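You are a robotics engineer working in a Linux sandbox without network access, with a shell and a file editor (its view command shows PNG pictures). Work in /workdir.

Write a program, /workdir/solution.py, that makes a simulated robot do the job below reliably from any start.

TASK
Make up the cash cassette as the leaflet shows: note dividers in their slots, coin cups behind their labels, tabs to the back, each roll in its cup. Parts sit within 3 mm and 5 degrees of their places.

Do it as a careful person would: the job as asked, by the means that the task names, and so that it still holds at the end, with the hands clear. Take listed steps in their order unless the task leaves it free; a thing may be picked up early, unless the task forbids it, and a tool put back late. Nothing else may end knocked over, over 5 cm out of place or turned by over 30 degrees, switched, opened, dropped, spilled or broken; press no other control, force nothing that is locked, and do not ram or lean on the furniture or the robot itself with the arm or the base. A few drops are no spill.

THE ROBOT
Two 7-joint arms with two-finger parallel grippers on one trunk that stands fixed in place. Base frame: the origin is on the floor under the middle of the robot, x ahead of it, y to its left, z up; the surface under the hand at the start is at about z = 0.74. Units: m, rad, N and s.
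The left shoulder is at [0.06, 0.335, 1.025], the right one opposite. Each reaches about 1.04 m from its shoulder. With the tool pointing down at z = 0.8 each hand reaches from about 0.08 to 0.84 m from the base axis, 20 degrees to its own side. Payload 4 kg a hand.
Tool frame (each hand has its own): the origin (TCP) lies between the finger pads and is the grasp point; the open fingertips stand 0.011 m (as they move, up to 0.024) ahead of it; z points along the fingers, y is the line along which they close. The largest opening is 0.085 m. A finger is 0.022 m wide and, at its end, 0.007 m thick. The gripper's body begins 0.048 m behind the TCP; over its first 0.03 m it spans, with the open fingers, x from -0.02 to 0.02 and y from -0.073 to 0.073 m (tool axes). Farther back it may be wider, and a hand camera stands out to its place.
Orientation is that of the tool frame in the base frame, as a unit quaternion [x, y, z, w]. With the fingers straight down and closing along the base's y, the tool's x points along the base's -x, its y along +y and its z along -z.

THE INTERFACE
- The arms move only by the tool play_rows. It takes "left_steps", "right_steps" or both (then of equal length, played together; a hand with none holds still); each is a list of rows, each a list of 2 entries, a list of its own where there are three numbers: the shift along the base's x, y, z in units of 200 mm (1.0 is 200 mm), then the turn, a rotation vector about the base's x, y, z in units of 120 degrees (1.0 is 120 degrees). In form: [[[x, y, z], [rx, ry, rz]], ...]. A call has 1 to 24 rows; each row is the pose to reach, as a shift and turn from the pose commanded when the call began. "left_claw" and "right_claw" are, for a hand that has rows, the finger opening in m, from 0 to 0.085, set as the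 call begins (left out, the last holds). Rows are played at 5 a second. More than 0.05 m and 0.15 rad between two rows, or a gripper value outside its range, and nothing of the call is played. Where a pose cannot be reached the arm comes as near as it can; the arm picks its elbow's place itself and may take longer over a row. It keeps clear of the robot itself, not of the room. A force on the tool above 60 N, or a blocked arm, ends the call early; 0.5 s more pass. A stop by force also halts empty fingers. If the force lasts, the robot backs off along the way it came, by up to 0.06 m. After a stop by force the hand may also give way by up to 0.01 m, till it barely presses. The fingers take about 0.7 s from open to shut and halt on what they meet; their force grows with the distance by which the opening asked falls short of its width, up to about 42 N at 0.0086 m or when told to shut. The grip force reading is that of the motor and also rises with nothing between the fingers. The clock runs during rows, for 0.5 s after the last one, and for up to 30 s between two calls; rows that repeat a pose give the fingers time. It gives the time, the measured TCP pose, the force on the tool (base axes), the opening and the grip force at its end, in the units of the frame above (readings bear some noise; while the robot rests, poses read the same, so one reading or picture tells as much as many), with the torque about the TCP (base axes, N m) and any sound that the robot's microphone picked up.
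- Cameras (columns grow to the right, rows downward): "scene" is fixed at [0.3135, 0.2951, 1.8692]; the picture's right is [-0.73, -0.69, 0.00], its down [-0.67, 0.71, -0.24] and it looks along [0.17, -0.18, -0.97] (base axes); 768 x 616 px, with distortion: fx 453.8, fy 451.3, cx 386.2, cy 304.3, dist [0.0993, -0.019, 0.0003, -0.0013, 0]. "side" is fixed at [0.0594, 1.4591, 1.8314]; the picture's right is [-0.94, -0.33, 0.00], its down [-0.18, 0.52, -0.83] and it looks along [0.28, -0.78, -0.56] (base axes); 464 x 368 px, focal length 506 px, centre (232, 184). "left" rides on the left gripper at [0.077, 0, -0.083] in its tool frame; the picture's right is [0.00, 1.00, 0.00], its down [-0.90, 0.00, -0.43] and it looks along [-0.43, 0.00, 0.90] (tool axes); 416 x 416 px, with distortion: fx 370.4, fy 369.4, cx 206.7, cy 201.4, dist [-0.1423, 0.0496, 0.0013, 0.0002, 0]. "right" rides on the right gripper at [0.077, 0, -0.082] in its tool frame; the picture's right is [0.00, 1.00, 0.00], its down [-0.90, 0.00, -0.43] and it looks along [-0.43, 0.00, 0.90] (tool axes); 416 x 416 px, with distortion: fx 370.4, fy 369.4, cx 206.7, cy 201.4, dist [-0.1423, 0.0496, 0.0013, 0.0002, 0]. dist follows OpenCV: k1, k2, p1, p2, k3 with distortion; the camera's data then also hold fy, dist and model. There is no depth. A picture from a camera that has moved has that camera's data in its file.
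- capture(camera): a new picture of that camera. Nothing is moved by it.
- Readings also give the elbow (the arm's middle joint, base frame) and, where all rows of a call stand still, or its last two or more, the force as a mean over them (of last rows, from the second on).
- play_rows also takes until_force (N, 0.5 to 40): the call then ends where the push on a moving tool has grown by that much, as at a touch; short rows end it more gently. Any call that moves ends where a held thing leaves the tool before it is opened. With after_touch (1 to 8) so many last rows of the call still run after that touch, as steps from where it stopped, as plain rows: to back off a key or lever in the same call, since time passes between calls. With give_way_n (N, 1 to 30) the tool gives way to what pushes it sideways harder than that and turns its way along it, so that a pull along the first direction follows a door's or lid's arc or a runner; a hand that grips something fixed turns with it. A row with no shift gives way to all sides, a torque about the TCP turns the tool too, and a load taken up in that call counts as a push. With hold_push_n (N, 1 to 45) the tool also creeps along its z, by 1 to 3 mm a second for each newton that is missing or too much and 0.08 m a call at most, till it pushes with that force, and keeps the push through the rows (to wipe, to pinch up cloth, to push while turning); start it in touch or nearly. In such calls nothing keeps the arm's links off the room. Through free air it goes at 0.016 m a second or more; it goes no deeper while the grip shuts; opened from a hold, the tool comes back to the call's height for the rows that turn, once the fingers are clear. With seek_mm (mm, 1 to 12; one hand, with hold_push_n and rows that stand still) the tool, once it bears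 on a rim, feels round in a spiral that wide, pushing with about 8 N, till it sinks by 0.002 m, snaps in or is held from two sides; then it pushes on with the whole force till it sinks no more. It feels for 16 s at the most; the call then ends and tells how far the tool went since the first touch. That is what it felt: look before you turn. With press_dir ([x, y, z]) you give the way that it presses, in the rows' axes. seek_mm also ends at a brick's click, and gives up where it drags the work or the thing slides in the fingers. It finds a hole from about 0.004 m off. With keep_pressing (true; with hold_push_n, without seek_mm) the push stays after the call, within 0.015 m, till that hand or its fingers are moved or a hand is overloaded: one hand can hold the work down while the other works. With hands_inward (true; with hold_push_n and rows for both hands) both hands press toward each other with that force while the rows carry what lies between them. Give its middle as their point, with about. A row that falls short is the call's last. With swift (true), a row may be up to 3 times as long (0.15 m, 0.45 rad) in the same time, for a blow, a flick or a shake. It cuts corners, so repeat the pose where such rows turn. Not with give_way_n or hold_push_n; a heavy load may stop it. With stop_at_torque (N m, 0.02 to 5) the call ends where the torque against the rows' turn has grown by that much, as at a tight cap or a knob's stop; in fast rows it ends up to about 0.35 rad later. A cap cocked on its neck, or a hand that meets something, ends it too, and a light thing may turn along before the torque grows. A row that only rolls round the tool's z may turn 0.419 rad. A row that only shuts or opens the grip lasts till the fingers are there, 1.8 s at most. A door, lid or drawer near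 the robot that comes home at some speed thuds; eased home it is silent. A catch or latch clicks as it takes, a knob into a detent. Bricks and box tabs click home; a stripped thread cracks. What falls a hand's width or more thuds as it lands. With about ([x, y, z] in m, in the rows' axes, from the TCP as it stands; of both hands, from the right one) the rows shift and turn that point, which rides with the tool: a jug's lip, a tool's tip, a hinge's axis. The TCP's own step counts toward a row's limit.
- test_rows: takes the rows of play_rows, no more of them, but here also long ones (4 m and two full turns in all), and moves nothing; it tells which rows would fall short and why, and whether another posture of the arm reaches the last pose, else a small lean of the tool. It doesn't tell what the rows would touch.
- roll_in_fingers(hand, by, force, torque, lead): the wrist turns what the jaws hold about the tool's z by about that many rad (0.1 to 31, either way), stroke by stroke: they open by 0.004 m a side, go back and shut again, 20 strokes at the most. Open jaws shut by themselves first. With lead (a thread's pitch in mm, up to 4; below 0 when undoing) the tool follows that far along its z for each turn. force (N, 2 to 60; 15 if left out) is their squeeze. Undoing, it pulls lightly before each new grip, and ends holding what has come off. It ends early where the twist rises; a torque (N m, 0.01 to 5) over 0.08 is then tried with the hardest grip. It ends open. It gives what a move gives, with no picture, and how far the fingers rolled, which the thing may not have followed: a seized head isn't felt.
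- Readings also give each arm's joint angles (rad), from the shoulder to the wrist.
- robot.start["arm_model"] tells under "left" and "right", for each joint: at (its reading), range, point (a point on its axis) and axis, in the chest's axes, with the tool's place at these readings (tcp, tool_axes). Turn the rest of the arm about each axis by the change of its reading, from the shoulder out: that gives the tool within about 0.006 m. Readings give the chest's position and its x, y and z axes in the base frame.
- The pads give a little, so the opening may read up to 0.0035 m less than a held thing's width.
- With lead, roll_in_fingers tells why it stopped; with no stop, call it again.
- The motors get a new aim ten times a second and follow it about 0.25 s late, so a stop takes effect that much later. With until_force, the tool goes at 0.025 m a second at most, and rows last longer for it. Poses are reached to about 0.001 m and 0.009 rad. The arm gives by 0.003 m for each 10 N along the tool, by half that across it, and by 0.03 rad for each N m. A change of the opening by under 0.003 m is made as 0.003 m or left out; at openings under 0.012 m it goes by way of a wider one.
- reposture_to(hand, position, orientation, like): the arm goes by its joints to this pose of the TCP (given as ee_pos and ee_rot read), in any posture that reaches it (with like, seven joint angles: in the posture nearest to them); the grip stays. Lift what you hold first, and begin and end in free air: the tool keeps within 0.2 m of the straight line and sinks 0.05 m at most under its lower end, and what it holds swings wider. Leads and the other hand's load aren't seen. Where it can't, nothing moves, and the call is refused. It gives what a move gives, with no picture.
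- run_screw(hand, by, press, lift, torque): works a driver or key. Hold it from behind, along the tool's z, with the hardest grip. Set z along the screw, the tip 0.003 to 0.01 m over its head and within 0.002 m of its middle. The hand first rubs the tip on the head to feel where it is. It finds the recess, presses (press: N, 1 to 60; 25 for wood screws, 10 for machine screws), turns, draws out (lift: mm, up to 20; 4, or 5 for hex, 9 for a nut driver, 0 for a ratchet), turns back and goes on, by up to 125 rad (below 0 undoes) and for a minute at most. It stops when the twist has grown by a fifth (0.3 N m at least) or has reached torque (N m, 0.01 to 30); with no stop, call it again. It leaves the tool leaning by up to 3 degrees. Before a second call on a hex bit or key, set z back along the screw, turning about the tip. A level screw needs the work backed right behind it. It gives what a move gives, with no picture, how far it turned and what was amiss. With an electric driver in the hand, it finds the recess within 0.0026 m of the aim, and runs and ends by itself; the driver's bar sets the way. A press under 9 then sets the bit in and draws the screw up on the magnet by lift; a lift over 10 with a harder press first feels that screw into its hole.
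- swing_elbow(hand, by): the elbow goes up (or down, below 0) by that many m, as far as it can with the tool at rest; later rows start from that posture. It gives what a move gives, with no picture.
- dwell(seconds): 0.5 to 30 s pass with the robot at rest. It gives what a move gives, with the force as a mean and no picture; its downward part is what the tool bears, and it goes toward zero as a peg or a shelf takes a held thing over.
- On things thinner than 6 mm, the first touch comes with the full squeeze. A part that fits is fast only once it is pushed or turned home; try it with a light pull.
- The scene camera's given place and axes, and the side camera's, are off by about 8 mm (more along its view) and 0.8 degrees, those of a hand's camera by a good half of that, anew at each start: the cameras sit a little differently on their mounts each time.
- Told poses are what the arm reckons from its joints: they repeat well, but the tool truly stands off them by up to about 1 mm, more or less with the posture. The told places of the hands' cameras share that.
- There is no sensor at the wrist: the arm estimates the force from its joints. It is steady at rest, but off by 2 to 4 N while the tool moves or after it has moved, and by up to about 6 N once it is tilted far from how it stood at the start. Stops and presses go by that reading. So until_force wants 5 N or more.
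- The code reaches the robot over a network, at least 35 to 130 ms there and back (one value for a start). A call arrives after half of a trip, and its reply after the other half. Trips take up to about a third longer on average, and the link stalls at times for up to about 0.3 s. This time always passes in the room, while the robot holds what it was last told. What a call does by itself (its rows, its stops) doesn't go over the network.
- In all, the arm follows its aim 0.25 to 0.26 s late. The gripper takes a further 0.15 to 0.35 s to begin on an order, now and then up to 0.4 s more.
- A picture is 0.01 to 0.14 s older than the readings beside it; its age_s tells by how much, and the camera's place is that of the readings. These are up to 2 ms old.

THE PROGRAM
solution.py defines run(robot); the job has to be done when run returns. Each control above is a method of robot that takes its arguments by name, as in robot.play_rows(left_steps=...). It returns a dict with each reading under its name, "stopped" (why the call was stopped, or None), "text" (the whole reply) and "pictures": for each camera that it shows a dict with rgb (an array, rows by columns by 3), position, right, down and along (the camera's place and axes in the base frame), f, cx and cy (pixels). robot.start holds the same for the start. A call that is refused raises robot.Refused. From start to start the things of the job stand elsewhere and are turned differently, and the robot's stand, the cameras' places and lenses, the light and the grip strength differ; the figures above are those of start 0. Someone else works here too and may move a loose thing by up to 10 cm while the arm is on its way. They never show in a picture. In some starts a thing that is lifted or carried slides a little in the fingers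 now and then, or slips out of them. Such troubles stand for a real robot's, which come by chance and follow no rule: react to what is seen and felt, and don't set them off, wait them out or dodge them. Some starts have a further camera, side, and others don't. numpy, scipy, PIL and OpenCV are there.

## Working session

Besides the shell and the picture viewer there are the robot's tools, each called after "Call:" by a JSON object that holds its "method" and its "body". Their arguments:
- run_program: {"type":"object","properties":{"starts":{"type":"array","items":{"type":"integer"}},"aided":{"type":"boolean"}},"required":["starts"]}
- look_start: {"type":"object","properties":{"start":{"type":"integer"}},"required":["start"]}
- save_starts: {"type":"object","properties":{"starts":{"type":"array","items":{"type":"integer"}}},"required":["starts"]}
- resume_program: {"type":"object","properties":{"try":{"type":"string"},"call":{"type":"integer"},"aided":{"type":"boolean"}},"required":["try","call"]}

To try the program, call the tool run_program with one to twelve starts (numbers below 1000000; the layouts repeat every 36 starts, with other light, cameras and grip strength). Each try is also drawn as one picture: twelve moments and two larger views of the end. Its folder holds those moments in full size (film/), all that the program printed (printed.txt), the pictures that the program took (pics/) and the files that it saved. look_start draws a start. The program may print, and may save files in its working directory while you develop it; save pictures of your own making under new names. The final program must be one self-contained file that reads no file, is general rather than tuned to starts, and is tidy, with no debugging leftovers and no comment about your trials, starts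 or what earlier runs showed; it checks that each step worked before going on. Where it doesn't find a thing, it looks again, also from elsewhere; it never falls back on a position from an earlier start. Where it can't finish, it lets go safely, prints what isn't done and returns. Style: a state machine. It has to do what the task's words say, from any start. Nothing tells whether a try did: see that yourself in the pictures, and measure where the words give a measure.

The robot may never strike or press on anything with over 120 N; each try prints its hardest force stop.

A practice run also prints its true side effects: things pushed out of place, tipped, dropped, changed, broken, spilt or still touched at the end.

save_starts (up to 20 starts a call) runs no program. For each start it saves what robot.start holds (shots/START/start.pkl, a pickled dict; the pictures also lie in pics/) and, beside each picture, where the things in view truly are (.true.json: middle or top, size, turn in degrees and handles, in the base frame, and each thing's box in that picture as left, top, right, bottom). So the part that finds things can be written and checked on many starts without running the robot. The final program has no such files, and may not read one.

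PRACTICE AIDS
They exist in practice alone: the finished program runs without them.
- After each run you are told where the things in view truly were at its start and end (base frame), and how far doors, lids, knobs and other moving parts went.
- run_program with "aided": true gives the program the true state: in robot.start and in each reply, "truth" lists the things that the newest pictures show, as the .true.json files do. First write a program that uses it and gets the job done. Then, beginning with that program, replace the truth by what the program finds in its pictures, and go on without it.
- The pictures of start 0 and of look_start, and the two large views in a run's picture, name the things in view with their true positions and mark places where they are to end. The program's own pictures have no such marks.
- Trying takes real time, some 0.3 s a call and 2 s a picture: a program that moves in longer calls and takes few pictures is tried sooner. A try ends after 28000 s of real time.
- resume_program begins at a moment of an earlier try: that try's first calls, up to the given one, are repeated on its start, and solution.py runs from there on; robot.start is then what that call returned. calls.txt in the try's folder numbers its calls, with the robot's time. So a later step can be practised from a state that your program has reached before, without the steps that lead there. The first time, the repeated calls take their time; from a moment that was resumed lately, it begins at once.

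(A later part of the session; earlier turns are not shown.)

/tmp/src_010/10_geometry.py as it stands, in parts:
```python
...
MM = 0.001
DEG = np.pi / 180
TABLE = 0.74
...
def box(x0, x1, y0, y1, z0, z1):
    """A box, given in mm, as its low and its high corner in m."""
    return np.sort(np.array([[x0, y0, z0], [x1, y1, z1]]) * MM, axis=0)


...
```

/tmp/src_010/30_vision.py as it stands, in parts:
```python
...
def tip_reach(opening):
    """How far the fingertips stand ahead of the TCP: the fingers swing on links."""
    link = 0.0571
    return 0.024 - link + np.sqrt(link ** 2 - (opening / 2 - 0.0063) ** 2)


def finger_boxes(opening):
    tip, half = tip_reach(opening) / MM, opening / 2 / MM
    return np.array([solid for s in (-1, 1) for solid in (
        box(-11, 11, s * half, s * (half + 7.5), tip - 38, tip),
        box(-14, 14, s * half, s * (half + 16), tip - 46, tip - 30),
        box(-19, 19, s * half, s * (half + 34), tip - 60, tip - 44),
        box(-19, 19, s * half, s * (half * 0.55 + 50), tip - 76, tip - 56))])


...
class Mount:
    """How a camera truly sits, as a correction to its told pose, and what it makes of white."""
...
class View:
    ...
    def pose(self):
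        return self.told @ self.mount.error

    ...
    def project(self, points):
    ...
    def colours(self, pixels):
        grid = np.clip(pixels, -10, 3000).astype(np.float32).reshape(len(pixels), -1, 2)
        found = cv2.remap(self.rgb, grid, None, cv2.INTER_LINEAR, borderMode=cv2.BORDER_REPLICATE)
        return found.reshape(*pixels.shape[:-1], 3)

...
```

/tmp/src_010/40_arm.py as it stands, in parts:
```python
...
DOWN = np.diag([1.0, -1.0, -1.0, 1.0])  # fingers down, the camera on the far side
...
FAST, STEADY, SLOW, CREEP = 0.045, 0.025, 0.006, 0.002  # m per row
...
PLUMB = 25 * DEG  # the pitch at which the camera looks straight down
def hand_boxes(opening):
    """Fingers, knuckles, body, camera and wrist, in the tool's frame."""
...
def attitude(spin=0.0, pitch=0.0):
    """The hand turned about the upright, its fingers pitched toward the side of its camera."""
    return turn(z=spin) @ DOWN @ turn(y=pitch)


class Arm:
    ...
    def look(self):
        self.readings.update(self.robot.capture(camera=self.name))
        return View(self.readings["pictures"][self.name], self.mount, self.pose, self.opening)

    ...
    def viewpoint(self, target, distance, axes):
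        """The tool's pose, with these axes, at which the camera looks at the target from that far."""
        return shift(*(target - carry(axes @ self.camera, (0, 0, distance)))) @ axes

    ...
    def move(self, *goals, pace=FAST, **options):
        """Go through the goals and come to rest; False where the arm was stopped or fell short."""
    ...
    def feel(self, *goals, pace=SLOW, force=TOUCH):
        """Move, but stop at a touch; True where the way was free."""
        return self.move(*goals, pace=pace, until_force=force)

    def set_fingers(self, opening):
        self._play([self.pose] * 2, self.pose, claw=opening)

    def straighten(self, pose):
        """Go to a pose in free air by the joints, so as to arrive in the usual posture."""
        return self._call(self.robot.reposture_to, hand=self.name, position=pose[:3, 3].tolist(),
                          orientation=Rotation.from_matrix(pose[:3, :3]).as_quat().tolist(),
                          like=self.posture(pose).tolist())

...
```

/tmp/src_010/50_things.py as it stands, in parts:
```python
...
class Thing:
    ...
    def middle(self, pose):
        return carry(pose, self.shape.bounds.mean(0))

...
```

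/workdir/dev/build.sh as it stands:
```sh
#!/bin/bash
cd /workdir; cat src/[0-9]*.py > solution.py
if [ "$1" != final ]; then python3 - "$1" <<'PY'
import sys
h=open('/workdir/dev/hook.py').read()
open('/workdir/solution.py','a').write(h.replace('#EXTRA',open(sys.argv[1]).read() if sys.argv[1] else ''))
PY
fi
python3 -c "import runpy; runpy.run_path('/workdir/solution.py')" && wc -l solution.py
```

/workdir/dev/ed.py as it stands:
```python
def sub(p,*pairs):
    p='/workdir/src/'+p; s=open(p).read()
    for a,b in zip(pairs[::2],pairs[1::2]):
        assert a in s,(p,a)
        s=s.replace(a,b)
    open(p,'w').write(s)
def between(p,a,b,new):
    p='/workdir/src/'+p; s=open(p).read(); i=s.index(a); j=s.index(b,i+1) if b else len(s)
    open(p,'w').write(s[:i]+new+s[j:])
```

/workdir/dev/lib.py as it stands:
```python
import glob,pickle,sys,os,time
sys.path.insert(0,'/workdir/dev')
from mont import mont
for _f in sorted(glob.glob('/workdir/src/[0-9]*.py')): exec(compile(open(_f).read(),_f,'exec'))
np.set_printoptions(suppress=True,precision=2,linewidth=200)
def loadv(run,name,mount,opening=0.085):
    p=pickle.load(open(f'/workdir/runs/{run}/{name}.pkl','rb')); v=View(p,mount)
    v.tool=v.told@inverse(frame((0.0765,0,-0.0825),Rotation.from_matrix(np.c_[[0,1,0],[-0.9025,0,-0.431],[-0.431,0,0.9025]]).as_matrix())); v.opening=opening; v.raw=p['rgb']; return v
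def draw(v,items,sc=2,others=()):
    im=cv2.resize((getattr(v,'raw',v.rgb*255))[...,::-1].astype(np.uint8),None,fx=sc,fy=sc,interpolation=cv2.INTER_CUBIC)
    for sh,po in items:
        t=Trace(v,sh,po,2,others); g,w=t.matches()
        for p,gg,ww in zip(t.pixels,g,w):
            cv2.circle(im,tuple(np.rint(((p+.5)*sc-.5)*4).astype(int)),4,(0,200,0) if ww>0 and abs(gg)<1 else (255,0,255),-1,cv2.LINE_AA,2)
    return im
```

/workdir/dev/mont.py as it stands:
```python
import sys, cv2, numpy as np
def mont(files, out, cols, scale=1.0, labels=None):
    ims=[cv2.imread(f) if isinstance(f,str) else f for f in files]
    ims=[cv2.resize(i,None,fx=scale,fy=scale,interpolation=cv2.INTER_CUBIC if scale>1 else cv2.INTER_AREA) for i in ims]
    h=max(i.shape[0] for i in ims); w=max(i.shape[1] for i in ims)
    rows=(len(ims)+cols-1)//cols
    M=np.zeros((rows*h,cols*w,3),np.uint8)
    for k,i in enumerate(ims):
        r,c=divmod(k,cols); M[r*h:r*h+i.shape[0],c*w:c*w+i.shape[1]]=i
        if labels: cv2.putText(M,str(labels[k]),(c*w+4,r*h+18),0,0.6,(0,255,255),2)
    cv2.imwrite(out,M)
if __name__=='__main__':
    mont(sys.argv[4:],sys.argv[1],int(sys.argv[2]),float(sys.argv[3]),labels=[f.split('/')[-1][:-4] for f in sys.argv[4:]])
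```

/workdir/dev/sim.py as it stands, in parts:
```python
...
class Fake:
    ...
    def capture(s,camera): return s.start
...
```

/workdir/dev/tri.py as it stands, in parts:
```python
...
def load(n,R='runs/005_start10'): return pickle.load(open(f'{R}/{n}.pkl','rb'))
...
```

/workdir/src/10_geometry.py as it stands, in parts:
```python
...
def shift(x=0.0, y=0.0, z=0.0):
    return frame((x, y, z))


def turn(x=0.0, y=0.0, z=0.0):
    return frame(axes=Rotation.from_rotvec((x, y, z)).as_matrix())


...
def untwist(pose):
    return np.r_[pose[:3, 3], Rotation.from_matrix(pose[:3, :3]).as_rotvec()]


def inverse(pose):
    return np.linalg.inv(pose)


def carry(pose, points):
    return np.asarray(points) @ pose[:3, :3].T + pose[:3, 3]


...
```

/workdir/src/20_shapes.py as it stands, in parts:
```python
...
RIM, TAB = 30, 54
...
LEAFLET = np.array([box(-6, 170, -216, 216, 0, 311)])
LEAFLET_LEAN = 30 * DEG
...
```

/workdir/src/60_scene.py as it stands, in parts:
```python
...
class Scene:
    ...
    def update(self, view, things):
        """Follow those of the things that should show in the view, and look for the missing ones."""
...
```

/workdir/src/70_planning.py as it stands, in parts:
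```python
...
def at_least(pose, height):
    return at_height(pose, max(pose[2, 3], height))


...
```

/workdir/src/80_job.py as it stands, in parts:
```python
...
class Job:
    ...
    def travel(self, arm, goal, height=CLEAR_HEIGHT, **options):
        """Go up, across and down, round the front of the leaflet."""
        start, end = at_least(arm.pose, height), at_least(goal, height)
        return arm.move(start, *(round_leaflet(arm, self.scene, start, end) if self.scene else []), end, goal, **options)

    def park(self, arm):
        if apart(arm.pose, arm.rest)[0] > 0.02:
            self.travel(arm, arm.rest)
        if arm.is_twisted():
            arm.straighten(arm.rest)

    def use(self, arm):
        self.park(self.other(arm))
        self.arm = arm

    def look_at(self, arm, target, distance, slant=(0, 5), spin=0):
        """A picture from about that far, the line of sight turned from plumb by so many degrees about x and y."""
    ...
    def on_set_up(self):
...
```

```bash
cd /workdir && for s in 1 7 13 20 22; do echo "== $s"; X='anchor' W=140 dev/lg 010_start$s 'RIGHT NOTE' | grep -B6 -m3 'grasp>CHOOSE' | grep -v hunt; done
```

```text
== 1
 lower>CHECK #221 F[2.1 0. -2.] w12.8 TWISTED [0.7 0.8 0.6 1.4 -0.4 0.9 -0.]
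 fit v75 q0.97 s0.84 tint0.87 d [-0.1 -0.5 0.1 -0.2 0.2 0.1] err[-0.1 -0.2 0.1] yaw0 tilt0
 check>CHOOSE #223 off 0.1 mm 0.3 deg
2 CT CUP try 1 #223 t524
 fit v76 q0.99 s0.93 tint0.99 d [0.6 -0.4 0. 0. 0. -0.1] err[0.2 -0.2 0.] yaw0 tilt0
 plan>GRASP #226 l w2 tip[0 -19 13] z[0. 0. -1.] cost0.4
 grasp>CHOOSE #228 
--
10 CT CUP try 2 #299 t693
 survey v100 10 ct cup stray [-119. 217. 27.] up[-0. 0. 1.] q1.00 err[-0.2 -0.1 0.]
 plan>GRASP #305 l w2 tip[0 -19 13] z[0. 0. -1.] cost0.5
 #308 STOP  11 (left hand): force
 feel stop: off [0.5 0.2 15.1] F [-0.8 1.2 0.7] w 12.8
 grasp>CHOOSE #310 
10 CT CUP try 3 #310 t739
 survey v104 10 ct cup stray [-119. 217. 26.] up[-0. 0. 1.] q1.00 err[-0.3 -0.1 -0.5]
 plan>GRASP #316 l w2 tip[20 -19 13] z[0. 0. -1.] cost0.9
 #319 STOP  11 (left hand): force
 feel stop: off [1.1 -0.1 15.8] F [0.2 1.6 0.2] w 12.8
 grasp>CHOOSE #321 
== 7
 survey v28 middle note divider stray [79. -131. 24.] up[0.2 -1. -0.] q0.99 err[-0.8 0.5 -0.1]
 survey v31 middle note divider stray [79. -131. 24.] up[0.2 -1. -0.] q0.96 err[-0.8 0.5 -0.5]
 plan>GRASP #84 cpu7.8 r w48 tip[56 -2 0] z[0. 1. 0.] => l w3 tip[-30 0 -1] z[0.3 0. -1.] cost6.8
 #87 STOP  12 (right hand): force
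 feel stop: off [0.2 1.2 12.5] F [-0.7 -0.3 2.] w 58.5
 grasp>CHOOSE #89 
MIDDLE NOTE DIVIDER try 3 #89 t213
 survey v35 middle note divider stray [79. -131. 24.] up[0.2 -1. -0.] q0.96 err[-1. 0.5 -0.5]
 plan>GRASP #95 cpu5.4 r w48 tip[20 -4 0] z[-0.2 1. 0.] => l w3 tip[-44 0 -1] z[0.3 0. -1.] cost6.8
 #98 STOP  12 (right hand): force
 feel stop: off [0.1 0.9 16.1] F [0.1 -0.3 2.] w 58.5
 grasp>CHOOSE #100 
MIDDLE NOTE DIVIDER try 4 #100 t236
 survey v39 middle note divider stray [79. -131. 24.] up[0.2 -1. -0.] q0.91 err[0.1 0.6 -0.3]
 plan>GRASP #106 cpu4.1 r w48 tip[40 -2 0] z[0. 1. 0.] => l w3 tip[-30 0 -1] z[0.3 0. -1.] cost6.8
 #109 STOP  11 (right hand): force
 feel stop: off [0. 0.7 15.6] F [-0.6 0. 1.8] w 58.5
 grasp>CHOOSE #111 
== 13
 survey v56 2 euro cup stray [110. 231. 27.] up[-0. -0. 1.] q0.92 err[-0.4 0.7 -0.1]
1 CT CUP try 1 #157 t341
 reposture right
 fit v59 q0.88 s0.93 tint0.96 d [0.1 2. 0. 0. 0. 0.] err[-1.7 -1.1 0.] yaw0 tilt0
 plan>GRASP #161 l w2 tip[0 -19 13] z[0. 0. -1.] cost0.4
 grasp>CHOOSE #163 
== 20
MIDDLE NOTE DIVIDER try 3 #96 t230
 survey v34 middle note divider stray [73. -122. 27.] up[0. -0. 1.] q0.92 err[3.9 10.5 -4.1]
 plan>GRASP #102 r w3 tip[15 0 -2] z[0.1 0. -1.] cost0.8
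 #105 STOP  13 (right hand): force
 feel stop: off [-0.3 -0.4 6.4] F [0.2 -1.9 1.2] w 18.1
 grasp>CHOOSE #107 
MIDDLE NOTE DIVIDER try 4 #107 t258
 survey v38 middle note divider stray [71. -121. 28.] up[-0. -0. 1.] q0.84 err[2.2 8. -1.9]
 plan>GRASP #113 r w3 tip[0 0 -4] z[0. 0. -1.] cost0.7
 #116 STOP  12 (right hand): force
 feel stop: off [-0.1 -0.5 5.9] F [-0.3 0.4 -0.7] w 16.5
 grasp>CHOOSE #118 
--
 lower>CHECK #249 F[-0.5 -0.3 -1.] w12.7
 fit v86 q0.94 s0.84 tint1.00 d [0. 0.2 0.2 0.2 -0.2 -0.1] err[-0.1 0.2 0.4] yaw-0 tilt0
 check>CHOOSE #251 off 0.2 mm 0.3 deg
10 CT CUP try 1 #251 t598
 fit v87 q1.00 s0.92 tint1.00 d [0.1 0.2 0. 0. 0. -0.] err[-0.8 -0. 0.] yaw-1 tilt0
 plan>GRASP #254 l w2 tip[0 -19 13] z[0. 0. -1.] cost0.4
 grasp>CHOOSE #256 
== 22
 survey v70 1 ct cup stray [92. 246. 20.] up[-0. 1. -0.] q0.70 err[-0.8 -0.3 0.3]
 survey v70 2 euro cup MISSING
 plan>GRASP #226 cpu1.0 l w30 tip[-38 -10 15] z[0. -1. 0.] => r w2 tip[54 0 36] z[0. 0.6 -0.8] cost7.2
 #229 STOP  11 (left hand): force
 feel stop: off [1.2 -0.3 18.3] F [0.4 -2.4 0.7] w 40.4
 grasp>CHOOSE #231 
1 CT CUP try 3 #231 t568
 survey v74 1 ct cup stray [93. 247. 21.] up[-0. 1. -0.] q0.78 err[-0.6 0. 0.5]
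 plan>GRASP #237 l w30 tip[-20 -7 15] z[0.3 -1. 0.] => r w2 tip[54 0 36] z[0. 0.6 -0.8] cost7.6
 fingers 0: w 33.1 f 36 F [1.1 -1.5 4.]
 grasp>CHOOSE #243 
```

```bash
cd /workdir && python3 dev/rv.py 010_start1 4 1 76r 77r 101r 103r && cp view/a.png view/b1.png && python3 dev/rv.py 010_start7 4 1 31r 32r 33r 34r && cp view/a.png view/b2.png && python3 dev/rv.py 010_start20 4 1 34r 35r 36r 88r && cp view/a.png view/b3.png &&  python3 dev/mont.py view/a.png 1 1 view/b1.png view/b2.png view/b3.png; grep -A12 '10 CT CUP try 3' runs/010_start1/log.txt | cut -c1-260
```

```text
10 CT CUP try 3 #310 t739
   survey v104 10 ct cup stray [-119.  217.   26.] up[-0.  0.  1.] q1.00 err[-0.3 -0.1 -0.5]
 hunt>PLAN #316 cpu35.6 
 plan>GRASP #316 cpu0.4 l w2 tip[ 20 -19  13] z[ 0.  0. -1.] cost0.9
   #319 STOP stopped in row 11 (left hand): the force on the tool changed by as much as was asked; the commanded pose now lies on the row's line, as far along as the tool got | left joints allow a turn about the tool's z of: [4.014, -3.665] stopped in row 11 (
   feel stop: off [ 1.1 -0.1 15.8] F [0.2 1.6 0.2] w 12.8
   fingers 13: w 12.8 f 0 F [0.4 1.7 0.1]
 grasp>CHOOSE #321 cpu0.2 
10 CT CUP try 4 #321 t784
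   survey v108 10 ct cup stray [-119.  217.   27.] up[-0.  0.  1.] q1.00 err[-0.4  0.1  0.4]
 hunt>PLAN #327 cpu34.6 
 plan>GRASP #327 cpu0.4 l w2 tip[-20 -19  13] z[ 0.  0. -1.] cost0.9
   fingers 0: w 2.7 f 33 F [1.4 0.5 0.4]
```

View /workdir/view/a.png

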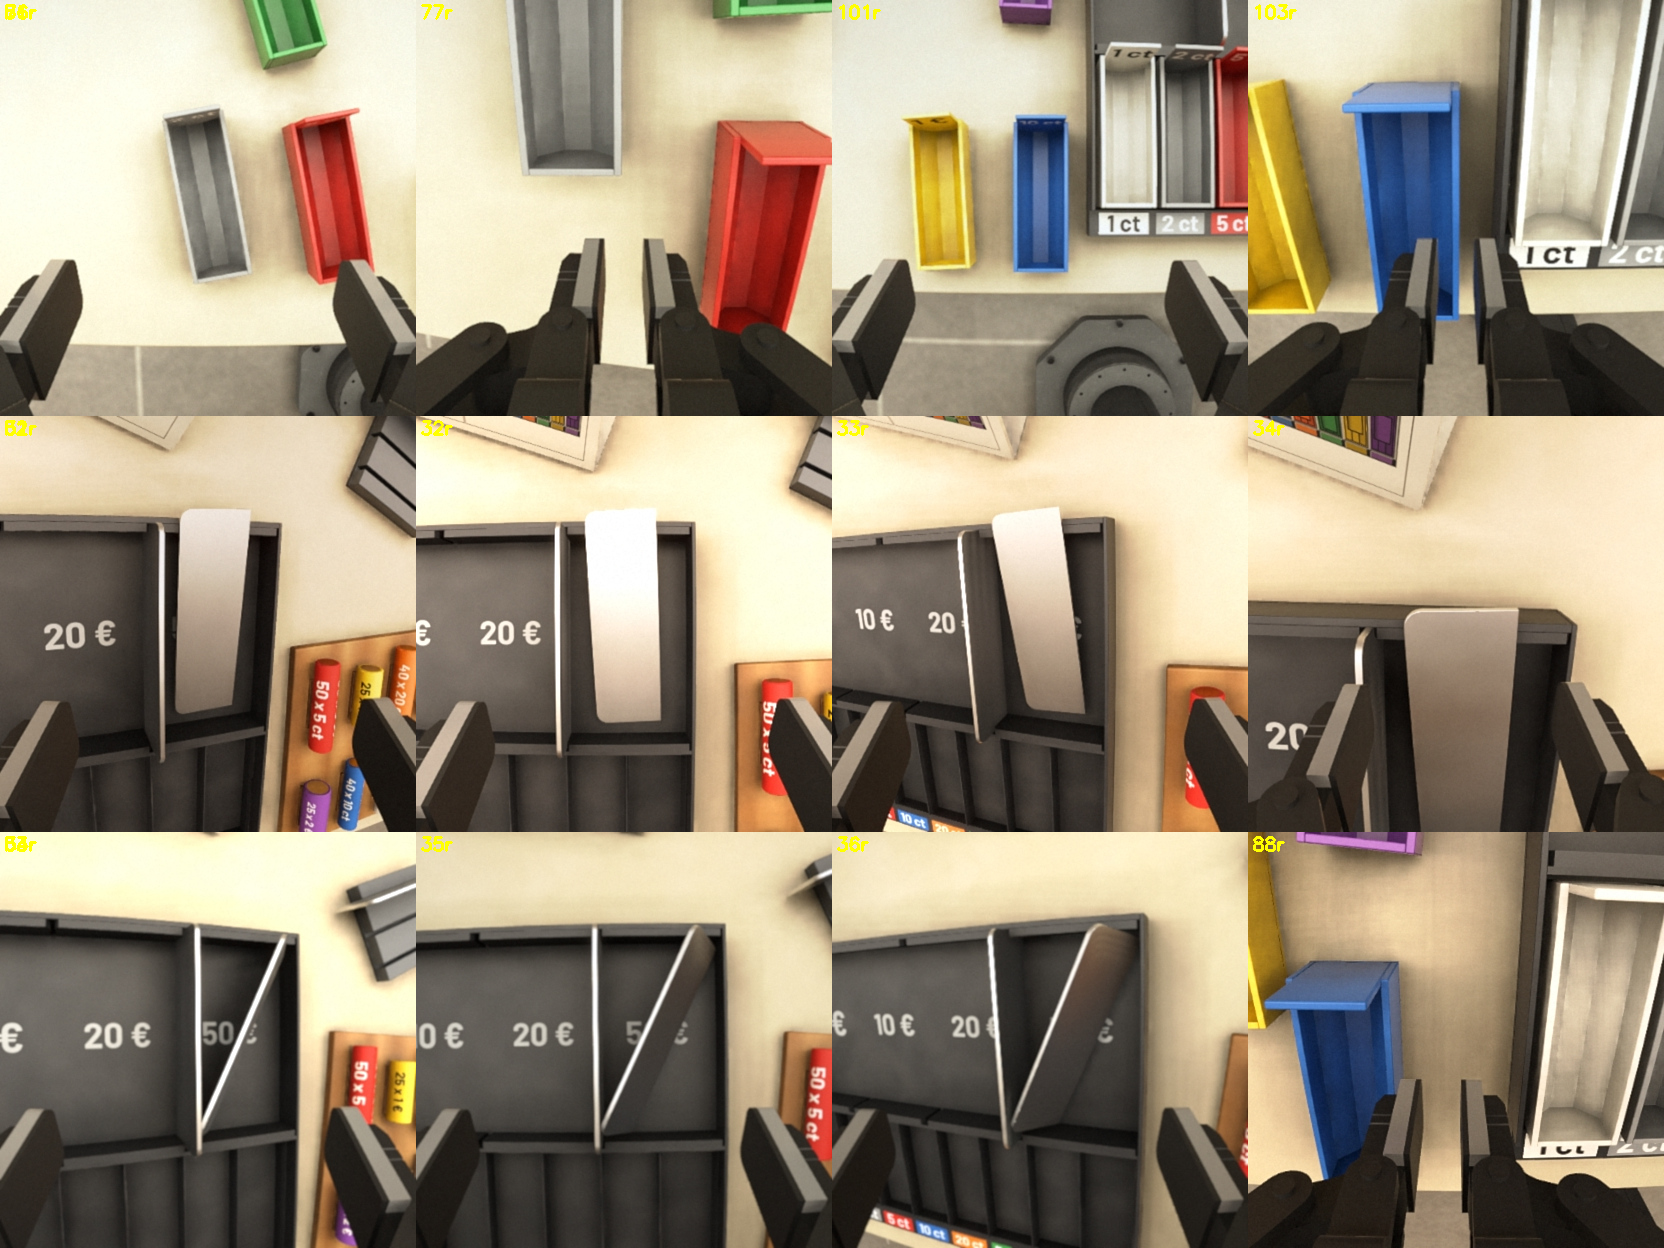

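```bash
cd /workdir && sed -n '305,310p' runs/010_start1/calls.txt | cut -c1-200; cat > solution.py <<'E'
import numpy as np
def run(robot):
    h='left' if robot.start['left_ee_pos'][2]<robot.start['right_ee_pos'][2] else 'right'
    r=robot.start; z0=r[h+'_ee_pos'][2]
    f=lambda r:print('%.1f'%((r[h+'_ee_pos'][2]-z0)*1000),np.round(r[h+'_contact_force'],1),np.round(r[h+'_wrist_torque'],2),bool(r.get('stopped')))
    f(r)
    for d in (20,4,3,3,3,3):
        r=robot.play_rows(**{h+'_steps':[[[0,0,-d/200*k/3],[0,0,0]] for k in (1,2,3)]}); f(r)
        if r[h+'_contact_force'][2]>14: break
    robot.capture(camera=h)
E
```

```text
305 699.6 s capture
306 732.4 s play_rows
307 732.6 s capture
308 735.7 s play_rows
309 736.7 s play_rows
310 738.9 s play_rows
```

Call:
{"method": "resume_program", "body": {"try": "010_start1", "call": 307}}

```text
start 1: the program ran to its end; ended at 740 s after 7 calls; force stops 0; side effects: float case is still touched; picture: runs/011_start1/film.png
truly, at the start (base frame, m): note divider middle [0.853, -0.315, 0.769], turned -82.0 degrees; note divider middle [0.885, -0.31, 0.769], turned -82.0 degrees; note divider middle [0.917, -0.306, 0.769], turned -82.0 degrees; one cent cup middle [0.738, 0.31, 0.767], turned -88.0 degrees; two cent cup middle [0.599, 0.491, 0.767], turned -80.0 degrees; five cent cup middle [0.598, 0.407, 0.767], turned -79.0 degrees; ten cent cup middle [0.559, 0.219, 0.767], turned -92.0 degrees; twenty cent cup middle [0.841, 0.371, 0.767], turned -86.0 degrees; fifty cent cup middle [0.748, 0.446, 0.767], turned -74.0 degrees; one euro cup middle [0.567, 0.295, 0.767], turned -84.0 degrees; two euro cup middle [0.758, 0.226, 0.767], turned -93.0 degrees; one cent roll middle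 [0.575, -0.345, 0.758], turned -87.0 degrees; two cent roll middle [0.689, -0.387, 0.76], turned -87.0 degrees; five cent roll middle [0.681, -0.238, 0.761], turned -87.0 degrees; ten cent roll middle [0.572, -0.294, 0.76], turned -87.0 degrees; twenty cent roll middle [0.687, -0.338, 0.761], turned -87.0 degrees
truly, at the end (base frame, m): note divider middle [0.747, -0.088, 0.771], turned -180.0 degrees; note divider middle [0.747, 0.001, 0.771], turned 0.0 degrees; note divider middle [0.747, 0.088, 0.771], turned -180.0 degrees; one cent cup middle [0.608, 0.154, 0.774], turned -90.0 degrees; two cent cup middle [0.608, 0.11, 0.774], turned -90.0 degrees; five cent cup middle [0.608, 0.066, 0.774], turned -90.0 degrees; ten cent cup middle [0.56, 0.217, 0.767], turned -90.0 degrees; twenty cent cup middle [0.841, 0.371, 0.767], turned -86.0 degrees; fifty cent cup middle [0.748, 0.446, 0.767], turned -74.0 degrees; one euro cup middle [0.561, 0.292, 0.767], turned -87.0 degrees; two euro cup middle [0.758, 0.226, 0.767], turned -93.0 degrees; one cent roll middle [0.575, -0.345, 0.758], turned -87.0 degrees; two cent roll middle [0.689, -0.387, 0.76], turned -87.0 degrees; five cent roll middle [0.681, -0.238, 0.761], turned -87.0 degrees; ten cent roll middle [0.572, -0.294, 0.76], turned -87.0 degrees; twenty cent roll middle [0.687, -0.338, 0.761], turned -87.0 degrees
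0.0 [0.8 0.2 0.1] [0.04 0.07 0.  ] False
-19.8 [0.2 0.5 1.1] [-0.13 -0.12  0.09] False
-24.0 [0.9 0.5 0.7] [-0.14  0.13 -0.04] False
-27.2 [0.4 0.7 0.2] [-0.09 -0.07  0.04] False
-29.8 [0.5 0.  1.9] [ 0.05 -0.01 -0.05] False
-32.3 [1.3 2.1 3.6] [-0.1  -0.02  0.03] False
-34.2 [0.6 3.  5.9] [-0.06 -0.13  0.07] False
```

```bash
cd /workdir && dev/build.sh final && cat >> solution.py <<'E'

def run(robot):
    a=Arm(robot,'right',dict(robot.start)); a.straighten(a.rest)
    for spin,op,depths in ((90,0.013,(1,2.5,4,6,9,13,18,24,30,36,42,48,56)),(0,0.013,(1,4,12,24,32,40,48,56)),(90,0.058,(2.5,9,24,30,36,42,48))):
        x=0.37
        def P(x,d): return shift(x,-0.2,TABLE-d*MM+tip_reach(op))@attitude(spin*DEG)
        a.move(at_least(a.pose,.9),P(x,-100),claw=op); out=[]
        for d in depths:
            a.feel(P(x,d),force=12.); a.feel(P(0.5,d),pace=CREEP,force=9.)
            xc=a.pose[0,3]; F=[]
            for k in (-3,1.5,3):
                a.move(P(xc+k*MM,d),P(xc+k*MM,d),pace=CREEP); r=robot.dwell(seconds=.5); F.append((r['right_ee_pos'][0],r['right_contact_force'][0]))
            (x0,f0),(x1,f1),(x2,f2)=F; xz=x1-(f1-f0)*(x2-x1)/(f2-f1+1e-9)
            out.append('%g:%.1f/%.1f(%.0f)'%(d,xc/MM,xz/MM,f2-f0)); x=xc-0.022; a.move(P(x,d),pace=STEADY)
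        print(spin,op,*out)
    a.move(at_least(a.pose,.9))
E
```

```text
1966 solution.py
```

Call:
{"method": "run_program", "body": {"starts": [1]}}

```text
start 1: the program ran to its end; ended at 478 s after 265 calls; force stops 1, the hardest at 64 N; side effects: none; picture: runs/012_start1/film.png
truly, at the start (base frame, m): note divider middle [0.853, -0.315, 0.769], turned -82.0 degrees; note divider middle [0.885, -0.31, 0.769], turned -82.0 degrees; note divider middle [0.917, -0.306, 0.769], turned -82.0 degrees; one cent cup middle [0.738, 0.31, 0.767], turned -88.0 degrees; two cent cup middle [0.599, 0.491, 0.767], turned -80.0 degrees; five cent cup middle [0.598, 0.407, 0.767], turned -79.0 degrees; ten cent cup middle [0.559, 0.219, 0.767], turned -92.0 degrees; twenty cent cup middle [0.841, 0.371, 0.767], turned -86.0 degrees; fifty cent cup middle [0.748, 0.446, 0.767], turned -74.0 degrees; one euro cup middle [0.567, 0.295, 0.767], turned -84.0 degrees; two euro cup middle [0.758, 0.226, 0.767], turned -93.0 degrees; one cent roll middle [0.575, -0.345, 0.758], turned -87.0 degrees; two cent roll middle [0.689, -0.387, 0.76], turned -87.0 degrees; five cent roll middle [0.681, -0.238, 0.761], turned -87.0 degrees; ten cent roll middle [0.572, -0.294, 0.76], turned -87.0 degrees; twenty cent roll middle [0.687, -0.338, 0.761], turned -87.0 degrees
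truly, at the end (base frame, m): note divider middle [0.853, -0.315, 0.769], turned -82.0 degrees; note divider middle [0.885, -0.31, 0.769], turned -82.0 degrees; note divider middle [0.917, -0.306, 0.769], turned -82.0 degrees; one cent cup middle [0.738, 0.31, 0.767], turned -88.0 degrees; two cent cup middle [0.599, 0.491, 0.767], turned -80.0 degrees; five cent cup middle [0.598, 0.407, 0.767], turned -79.0 degrees; ten cent cup middle [0.559, 0.219, 0.767], turned -92.0 degrees; twenty cent cup middle [0.841, 0.371, 0.767], turned -86.0 degrees; fifty cent cup middle [0.748, 0.446, 0.767], turned -74.0 degrees; one euro cup middle [0.567, 0.295, 0.767], turned -84.0 degrees; two euro cup middle [0.758, 0.226, 0.767], turned -93.0 degrees; one cent roll middle [0.575, -0.345, 0.758], turned -87.0 degrees; two cent roll middle [0.689, -0.387, 0.76], turned -87.0 degrees; five cent roll middle [0.681, -0.238, 0.761], turned -87.0 degrees; ten cent roll middle [0.572, -0.294, 0.76], turned -87.0 degrees; twenty cent roll middle [0.687, -0.338, 0.761], turned -87.0 degrees
90 0.013 1:487.6/487.3(-6) 2.5:484.7/484.4(-8) 4:477.9/478.8(2) 6:478.6/478.2(-4) 9:472.3/473.2(-3) 13:468.2/468.2(-6) 18:460.6/455.0(-6) 24:460.0/460.1(-6) 30:459.9/459.6(-8) 36:459.0/459.0(-7) 42:455.3/452.5(-17) 48:443.1/442.1(-11) 56:437.5/435.9(-10)
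0 0.013 1:469.3/469.1(-8) 4:469.4/469.1(-7) 12:469.2/469.1(-9) 24:469.2/469.2(-6) 32:469.1/469.1(-7) 40:467.8/467.6(-8) 48:466.7/466.4(-8) 56:466.3/466.4(-7)
90 0.058 2.5:500.3/502.2(0) 9:499.8/495.1(-1) 24:500.4/498.0(-5) 30:478.3/473.5(-9) 36:459.9/460.0(-14) 42:446.5/445.5(-1) 48:426.6/424.5(-15)
```

```bash
cd /workdir && dev/build.sh final && cat >> solution.py <<'E'

def run(robot):
    import pickle
    J=Job(robot); J.on_set_up(); sc=J.scene; print(untwist(inverse(sc.middle)@sc.leaflet[1]@turn(y=-LEAFLET_LEAN)).round(3),sc.leaflet[0] is LEAFLET)
    a=J.arms['left']; J.use(a); t=sc.things[8]; op=.013; out=[]
    for i,d in enumerate((1.5,3,5,8,12,16,21,27)):
        s=-1 if i%2==0 else 1
        sc.update(J.look_at(a,t.middle(t.pose),.22),[t]); c=t.pose
        P=lambda y,d:c@shift(0,s*(20+6.5+y)*MM,(RIM-d)*MM+tip_reach(op))@DOWN
        J.travel(a,P(26,-20),claw=op); a.feel(P(26,d)); a.move(P(3,d),pace=CREEP); e=a.pose; a.move(P(26,d),P(26,-50),pace=SLOW)
        sc.update(J.look_at(a,t.middle(t.pose),.22),[t])
        out.append('%g:%.1f'%(d,abs(carry(inverse(t.pose),e[:3,3])[1])/MM-26.5))
    print(*out)
    b=J.arms['right']; J.park(a); b.move(at_least(b.pose,1.05),shift(.5,-.05,1.0)@attitude(90*DEG),claw=.013)
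    a.straighten(a.viewpoint(np.array([.5,-.05,1.02]),.23,turn(x=-80*DEG)@attitude(90*DEG,PLUMB)))
    V=[]
    for op in (.013,.05,.085):
        b.set_fingers(op); v=a.look(); V.append((v.rgb,v.pose,v.focal,v.centre,v.lens,b.pose,b.opening))
    pickle.dump(V,open('f.pkl','wb'))
E
```

```text
1966 solution.py
```

Call:
{"method": "run_program", "body": {"starts": [1]}}

```text
start 1: the program ran to its end; ended at 270 s after 119 calls; force stops 0; side effects: none; picture: runs/013_start1/film.png
truly, at the start (base frame, m): note divider middle [0.853, -0.315, 0.769], turned -82.0 degrees; note divider middle [0.885, -0.31, 0.769], turned -82.0 degrees; note divider middle [0.917, -0.306, 0.769], turned -82.0 degrees; one cent cup middle [0.738, 0.31, 0.767], turned -88.0 degrees; two cent cup middle [0.599, 0.491, 0.767], turned -80.0 degrees; five cent cup middle [0.598, 0.407, 0.767], turned -79.0 degrees; ten cent cup middle [0.559, 0.219, 0.767], turned -92.0 degrees; twenty cent cup middle [0.841, 0.371, 0.767], turned -86.0 degrees; fifty cent cup middle [0.748, 0.446, 0.767], turned -74.0 degrees; one euro cup middle [0.567, 0.295, 0.767], turned -84.0 degrees; two euro cup middle [0.758, 0.226, 0.767], turned -93.0 degrees; one cent roll middle [0.575, -0.345, 0.758], turned -87.0 degrees; two cent roll middle [0.689, -0.387, 0.76], turned -87.0 degrees; five cent roll middle [0.681, -0.238, 0.761], turned -87.0 degrees; ten cent roll middle [0.572, -0.294, 0.76], turned -87.0 degrees; twenty cent roll middle [0.687, -0.338, 0.761], turned -87.0 degrees
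truly, at the end (base frame, m): note divider middle [0.853, -0.315, 0.769], turned -82.0 degrees; note divider middle [0.885, -0.31, 0.769], turned -82.0 degrees; note divider middle [0.917, -0.306, 0.769], turned -82.0 degrees; one cent cup middle [0.738, 0.31, 0.767], turned -88.0 degrees; two cent cup middle [0.599, 0.491, 0.767], turned -80.0 degrees; five cent cup middle [0.598, 0.407, 0.767], turned -79.0 degrees; ten cent cup middle [0.559, 0.219, 0.767], turned -92.0 degrees; twenty cent cup middle [0.841, 0.371, 0.767], turned -86.0 degrees; fifty cent cup middle [0.75, 0.444, 0.767], turned -75.0 degrees; one euro cup middle [0.567, 0.295, 0.767], turned -84.0 degrees; two euro cup middle [0.758, 0.226, 0.767], turned -93.0 degrees; one cent roll middle [0.575, -0.345, 0.758], turned -87.0 degrees; two cent roll middle [0.689, -0.387, 0.76], turned -87.0 degrees; five cent roll middle [0.681, -0.238, 0.761], turned -87.0 degrees; ten cent roll middle [0.572, -0.294, 0.76], turned -87.0 degrees; twenty cent roll middle [0.687, -0.338, 0.761], turned -87.0 degrees
[ 0.233  0.091  0.     0.    -0.    -0.21 ] True
1.5:7.0 3:6.6 5:7.6 8:12.1 12:13.7 16:13.4 21:10.3 27:13.6
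```

```bash
cd /workdir/dev && cat > t.py <<'E'
from lib import *
ims=[]
for rgb,pose,f,c,l,tool,op in pickle.load(open('../runs/013_start1/f.pkl','rb')):
    v=View.__new__(View); v.rgb,v.told,v.focal,v.centre,v.lens,v.mount=rgb,pose,f,c,l,Mount()
    sx=np.sign(carry(inverse(tool),pose[:3,3])[0]); s=.00028
    y,z=np.meshgrid(np.arange(-.08,.08,s),np.arange(-.11,.035,s))
    im=np.ascontiguousarray((v.colours(v.project(carry(tool,np.stack([0*y+sx*.008,y,z],-1))))**.6*255).astype(np.uint8)[...,::-1])
    for b in hand_boxes(op): cv2.rectangle(im,*[(int((p[1]+.08)/s),int((p[2]+.11)/s)) for p in b],(0,0,255))
    ims.append(im)
mont(ims,'/workdir/view/a.png',3)
E
python3 t.py
```

```text
(no output)
```

View /workdir/view/a.png

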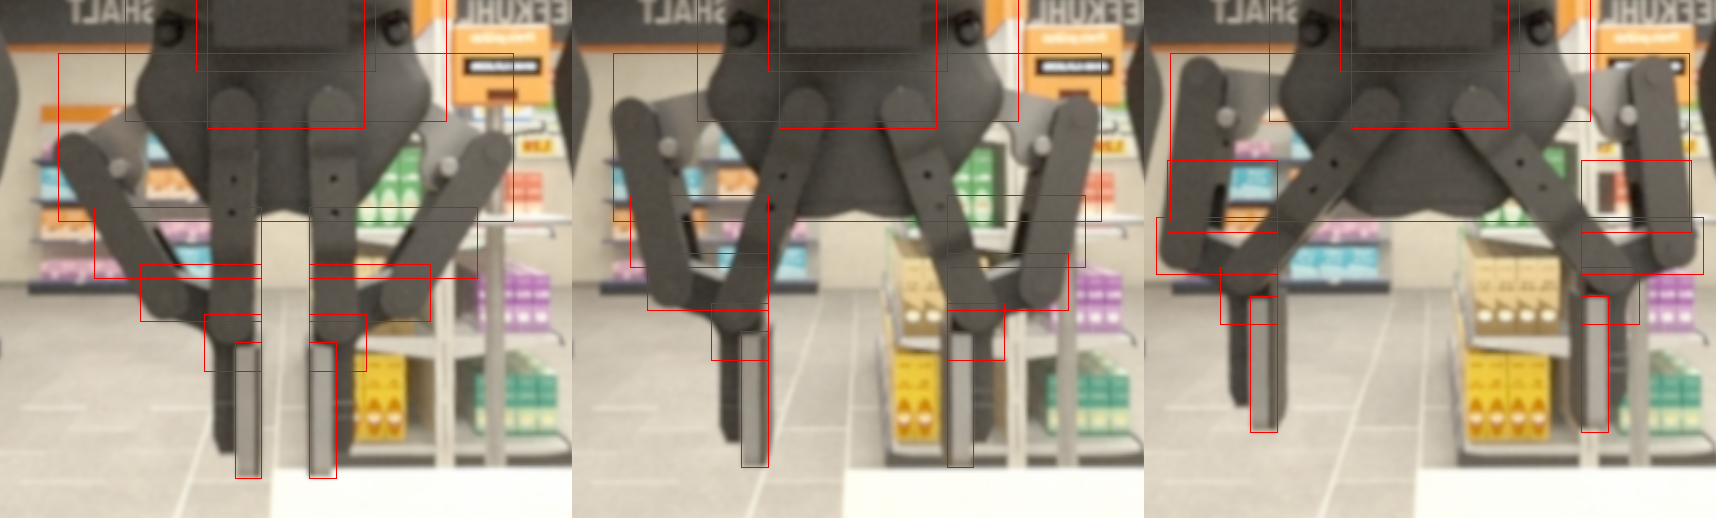

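```bash
cd /workdir/dev && python3 - <<'E'
from ed import *
sub('30_vision.py','''        box(-14, 14, s * half, s * (half + 16), tip - 46, tip - 30),''','''        box(-8, 8, s * half, s * (half + 13.5), tip - 38, tip - 6),
        box(-14, 14, s * half, s * (half + 18), tip - 46, tip - 36),''')
E
cd ..; for s in 2 9 13 21; do echo "== $s"; X='anchor' W=140 dev/lg 010_start$s 'RIGHT NOTE' | grep -B3 -A4 -m3 'check>HUNT' | grep -v 'check>HUNT'; done
```

```text
== 2
 fit v300 q0.79 s0.65 tint0.71 d [0.2 0.1 -0.2 -0. -0.3 0.] err[-1. 0.4 0.9] yaw0 tilt89
 lower>CHECK #753 F[-0.1 0.8 -1.9] w27.9
 fit v302 q0.61 s0.86 tint0.94 d [-0.7 -2.1 0.7 -0. -0.2 -2.5] err[-0. -0.6 0.2] yaw-2 tilt90
 survey v303 2 ct roll stray [-136. 129. 27.] up[-0. -0. 1.] q0.87 err[-65.2 20.4 5.4]
 survey v306 2 ct roll stray [-137. 129. 25.] up[-0. -0. 1.] q0.69 err[-65.3 21.1 4.3]
 hunt>PLAN #769 cpu26.7 
 plan>CHOOSE #769 cpu15.5 
--
 fit v314 q0.85 s0.67 tint0.97 d [0.1 0. -0.6 0. -0.3 -0.] err[0.1 0.5 1.8] yaw0 tilt90
 lower>CHECK #790 F[0.9 0.6 -2.6] w30.7
 fit v316 q0.72 s1.00 tint0.98 d [-0.8 0.3 1.1 0. 0.2 -0.1] err[-0.3 0.3 0.8] yaw0 tilt90
 survey v317 5 ct roll seated q0.74 err[-0.5 -0.1 0.9]
 hunt>CHOOSE #799 cpu19.7 
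10 CT ROLL try 1 #799 t2247
 fit v320 q1.00 s1.00 tint1.00 d [0.2 0.7 0. 0. 0. 0.3] err[-1. 0.5 -0.2] yaw1 tilt90
--
 fit v333 q0.72 s0.67 tint0.92 d [0.7 0.3 2.1 0. 0.5 -0.3] err[-0.6 0.8 2.7] yaw-0 tilt90
 lower>CHECK #842 F[0.9 0.6 -4.2] w29.1 TWISTED [0.5 0.6 -0.3 1.7 0.4 0.7 -1.]
 fit v335 q0.82 s1.00 tint1.00 d [0. 0.3 0.9 -0. -0.2 0.4] err[-0.7 -0.1 0.8] yaw1 tilt90
 survey v336 10 ct roll stray [-72. 22. 18.] up[-0.1 -0. 1.] q0.68 err[-1.4 -0.3 -3.3]
 hunt>PLAN #852 cpu13.1 
 plan>CHOOSE #852 cpu16.5 
20 CT ROLL try 1 #852 t2375
== 9
 fit v151 q0.83 s0.46 tint0.77 d [-0.4 0.7 2.1 -0. 5.1 -0.7] err[-1.6 0.2 3.2] yaw-1 tilt89
 lower>CHECK #451 F[1.6 1.7 -2.6] w28.5 TWISTED [0.9 1.1 0. 0.8 0.5 1. -1.1]
 fit v153 q0.82 s1.00 tint0.96 d [1.4 -0.7 0.8 -0. 0. 1.5] err[-0.4 -0.1 1.1] yaw1 tilt90
 survey v154 2 ct roll seated q0.80 err[-0.9 -0.1 0.2]
 hunt>CHOOSE #461 cpu15.3 
5 CT ROLL try 1 #461 t1080
 fit v157 q0.97 s1.00 tint0.95 d [0.2 -1.1 0. 0. 0. -0.] err[-0.6 -0.5 -0.4] yaw1 tilt90
--
 fit v174 q0.94 s0.79 tint0.91 d [-0.1 -0.1 -0.6 0. -0. -0.] err[-0.2 0.7 0.8] yaw-0 tilt90
 lower>CHECK #521 F[-2.6 2.5 0.9] w85.1 TWISTED [-0.1 0.8 -0.2 1.4 -0.5 0.9 1.8]
 fit v176 q0.82 s1.00 tint1.00 d [0.1 1.6 0.9 -0. -0.2 1.1] err[-0.3 -0.1 1.] yaw0 tilt90
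 survey v177 10 ct roll seated q0.87 err[-0.4 -0.4 0.7]
 hunt>CHOOSE #530 cpu15.1 
20 CT ROLL try 1 #530 t1248
 reposture left
--
 fit v189 q0.85 s0.67 tint0.65 d [0.4 -0.2 -0.4 -0. 0.4 0.1] err[-0.3 -0.4 0.5] yaw-0 tilt89
 lower>CHECK #568 F[0.2 1.7 -0.5] w31.8 TWISTED [0.8 1. 0.3 0.9 -0.2 1.2 -0.6]
 fit v191 q0.71 s0.96 tint0.74 d [0.4 -2. -1.1 0. 0.2 0.1] err[-1.2 2.1 -0.9] yaw0 tilt90
 survey v192 20 ct roll seated q0.91 err[-1. -0.2 0.1]
 hunt>CHOOSE #577 cpu5.3 
50 CT ROLL try 1 #577 t1370
 fit v195 q0.99 s1.00 tint1.00 d [0.1 0.1 0. 0. 0. -0.1] 
== 13
 fit v26 q0.95 s0.71 tint0.61 d [-0.2 0. 0.2 -0.1 -0.2 0.] err[0.4 0.5 0.3] yaw-0 tilt4
 lower>CHECK #62 F[-1.2 1.4 -0.8] w18.0 TWISTED [0.4 0.8 -0.2 1.4 0.5 0.6 -0.8]
 fit v28 q0.77 s0.98 tint0.67 d [0.3 0.2 -0.4 -0.2 0. -0.1] err[0.6 -0.1 -0.1] yaw0 tilt0
 survey v29 right note divider seated q0.99 err[0.1 0. -0.2]
 hunt>CHOOSE #71 
MIDDLE NOTE DIVIDER try 1 #71 t155
 rack v32 False [814.7 -299.1 -113.3] ['err[0.7 0.9 -0.] yaw-0 tilt0']
--
 fit v53 q0.91 s0.78 tint0.65 d [-0.4 -0.2 -0.1 -0.8 0. 0.1] err[-0.8 0.1 -0.3] yaw0 tilt4
 lower>CHECK #148 F[-0.5 1.6 1.4] w18.0 TWISTED [1.2 1. 0.7 1.4 -0.2 0.4 -0.7]
 fit v55 q0.79 s0.96 tint0.66 d [0.2 0.1 -0.4 -0. 0.2 0.1] err[0.1 0.6 -0.3] yaw0 tilt0
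 survey v56 left note divider seated q0.98 err[-0. 0.8 -0.2]
 survey v56 2 euro cup stray [110. 231. 27.] up[-0. -0. 1.] q0.92 err[-0.4 0.7 -0.1]
 hunt>CHOOSE #157 cpu1.8 
1 CT CUP try 1 #157 t341
== 21
 feel stop: off [-0.6 0.4 3.4] F [4.1 1.1 -1.6] w 2.9
 lower>CHECK #145 F[3.1 -1.5 -1.1] w16.0
 fit v50 q0.51 s0.85 tint0.50 d [-0.2 -0.8 0.9 -0.2 -0.2 -0.3] err[-0.1 -1.1 -11.6] yaw0 tilt10
 survey v51 middle note divider stray [66. -1. 44.] up[0.2 0. 1.] q0.95 err[-1.6 -1.4 -0.9]
 hunt>PLAN #154 cpu10.6 
 plan>GRASP #154 l w3 tip[0 0 -2] z[0.1 0. -1.] cost0.3
 fingers 0: w 2.9 f 31 F [1.4 -0.3 -1.8]
```

```bash
cd /workdir && python3 dev/rv.py 010_start2 4 1 301r 302r 303r 304r 305r 334r 336r 337r; X='anchor' W=140 dev/lg 010_start21 'RIGHT NOTE' | grep -B12 -m1 'check>HUNT'
```

```text
 carry>HAND_OVER #120 F[0.4 0.5 -1.3] w48.0 TWISTED [-0.6 1.3 -1.4 1.6 0.7 0.7 -1.1]
 fit v41 q0.88 s0.85 tint0.70 d [-0. -0. -1.1 1.5 0.3 0.3] err[-0.7 0.3 -0.1] yaw0 tilt47
 fit v43 q0.87 s0.85 tint0.68 d [0.4 -0.2 0.1 0.6 -0.1 -0.6] err[-0.3 0. 0.1] yaw0 tilt47
 fingers 0: w 3.2 f 31 F [4.1 -2. -3.7]
 hand_over>CARRY #131 cpu3.4 
 carry>ALIGN #133 F[3.1 0.7 -1.8] w2.9
 fit v46 q1.00 s0.86 tint0.91 d [-0.7 0.2 -0.1 0.9 0.4 -0.1] err[-1.5 -0.7 -0.3] yaw0 tilt1
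 fit v48 q0.97 s0.83 tint0.66 d [1.3 0.2 -1.1 -0.1 0.5 0.1] err[0. -1.4 -0.9] yaw-0 tilt4
 #143 STOP  10 (left hand): force
 feel stop: off [-0.6 0.4 3.4] F [4.1 1.1 -1.6] w 2.9
 lower>CHECK #145 F[3.1 -1.5 -1.1] w16.0
 fit v50 q0.51 s0.85 tint0.50 d [-0.2 -0.8 0.9 -0.2 -0.2 -0.3] err[-0.1 -1.1 -11.6] yaw0 tilt10
 check>HUNT #147 off 1.3 mm 0.5 deg
```

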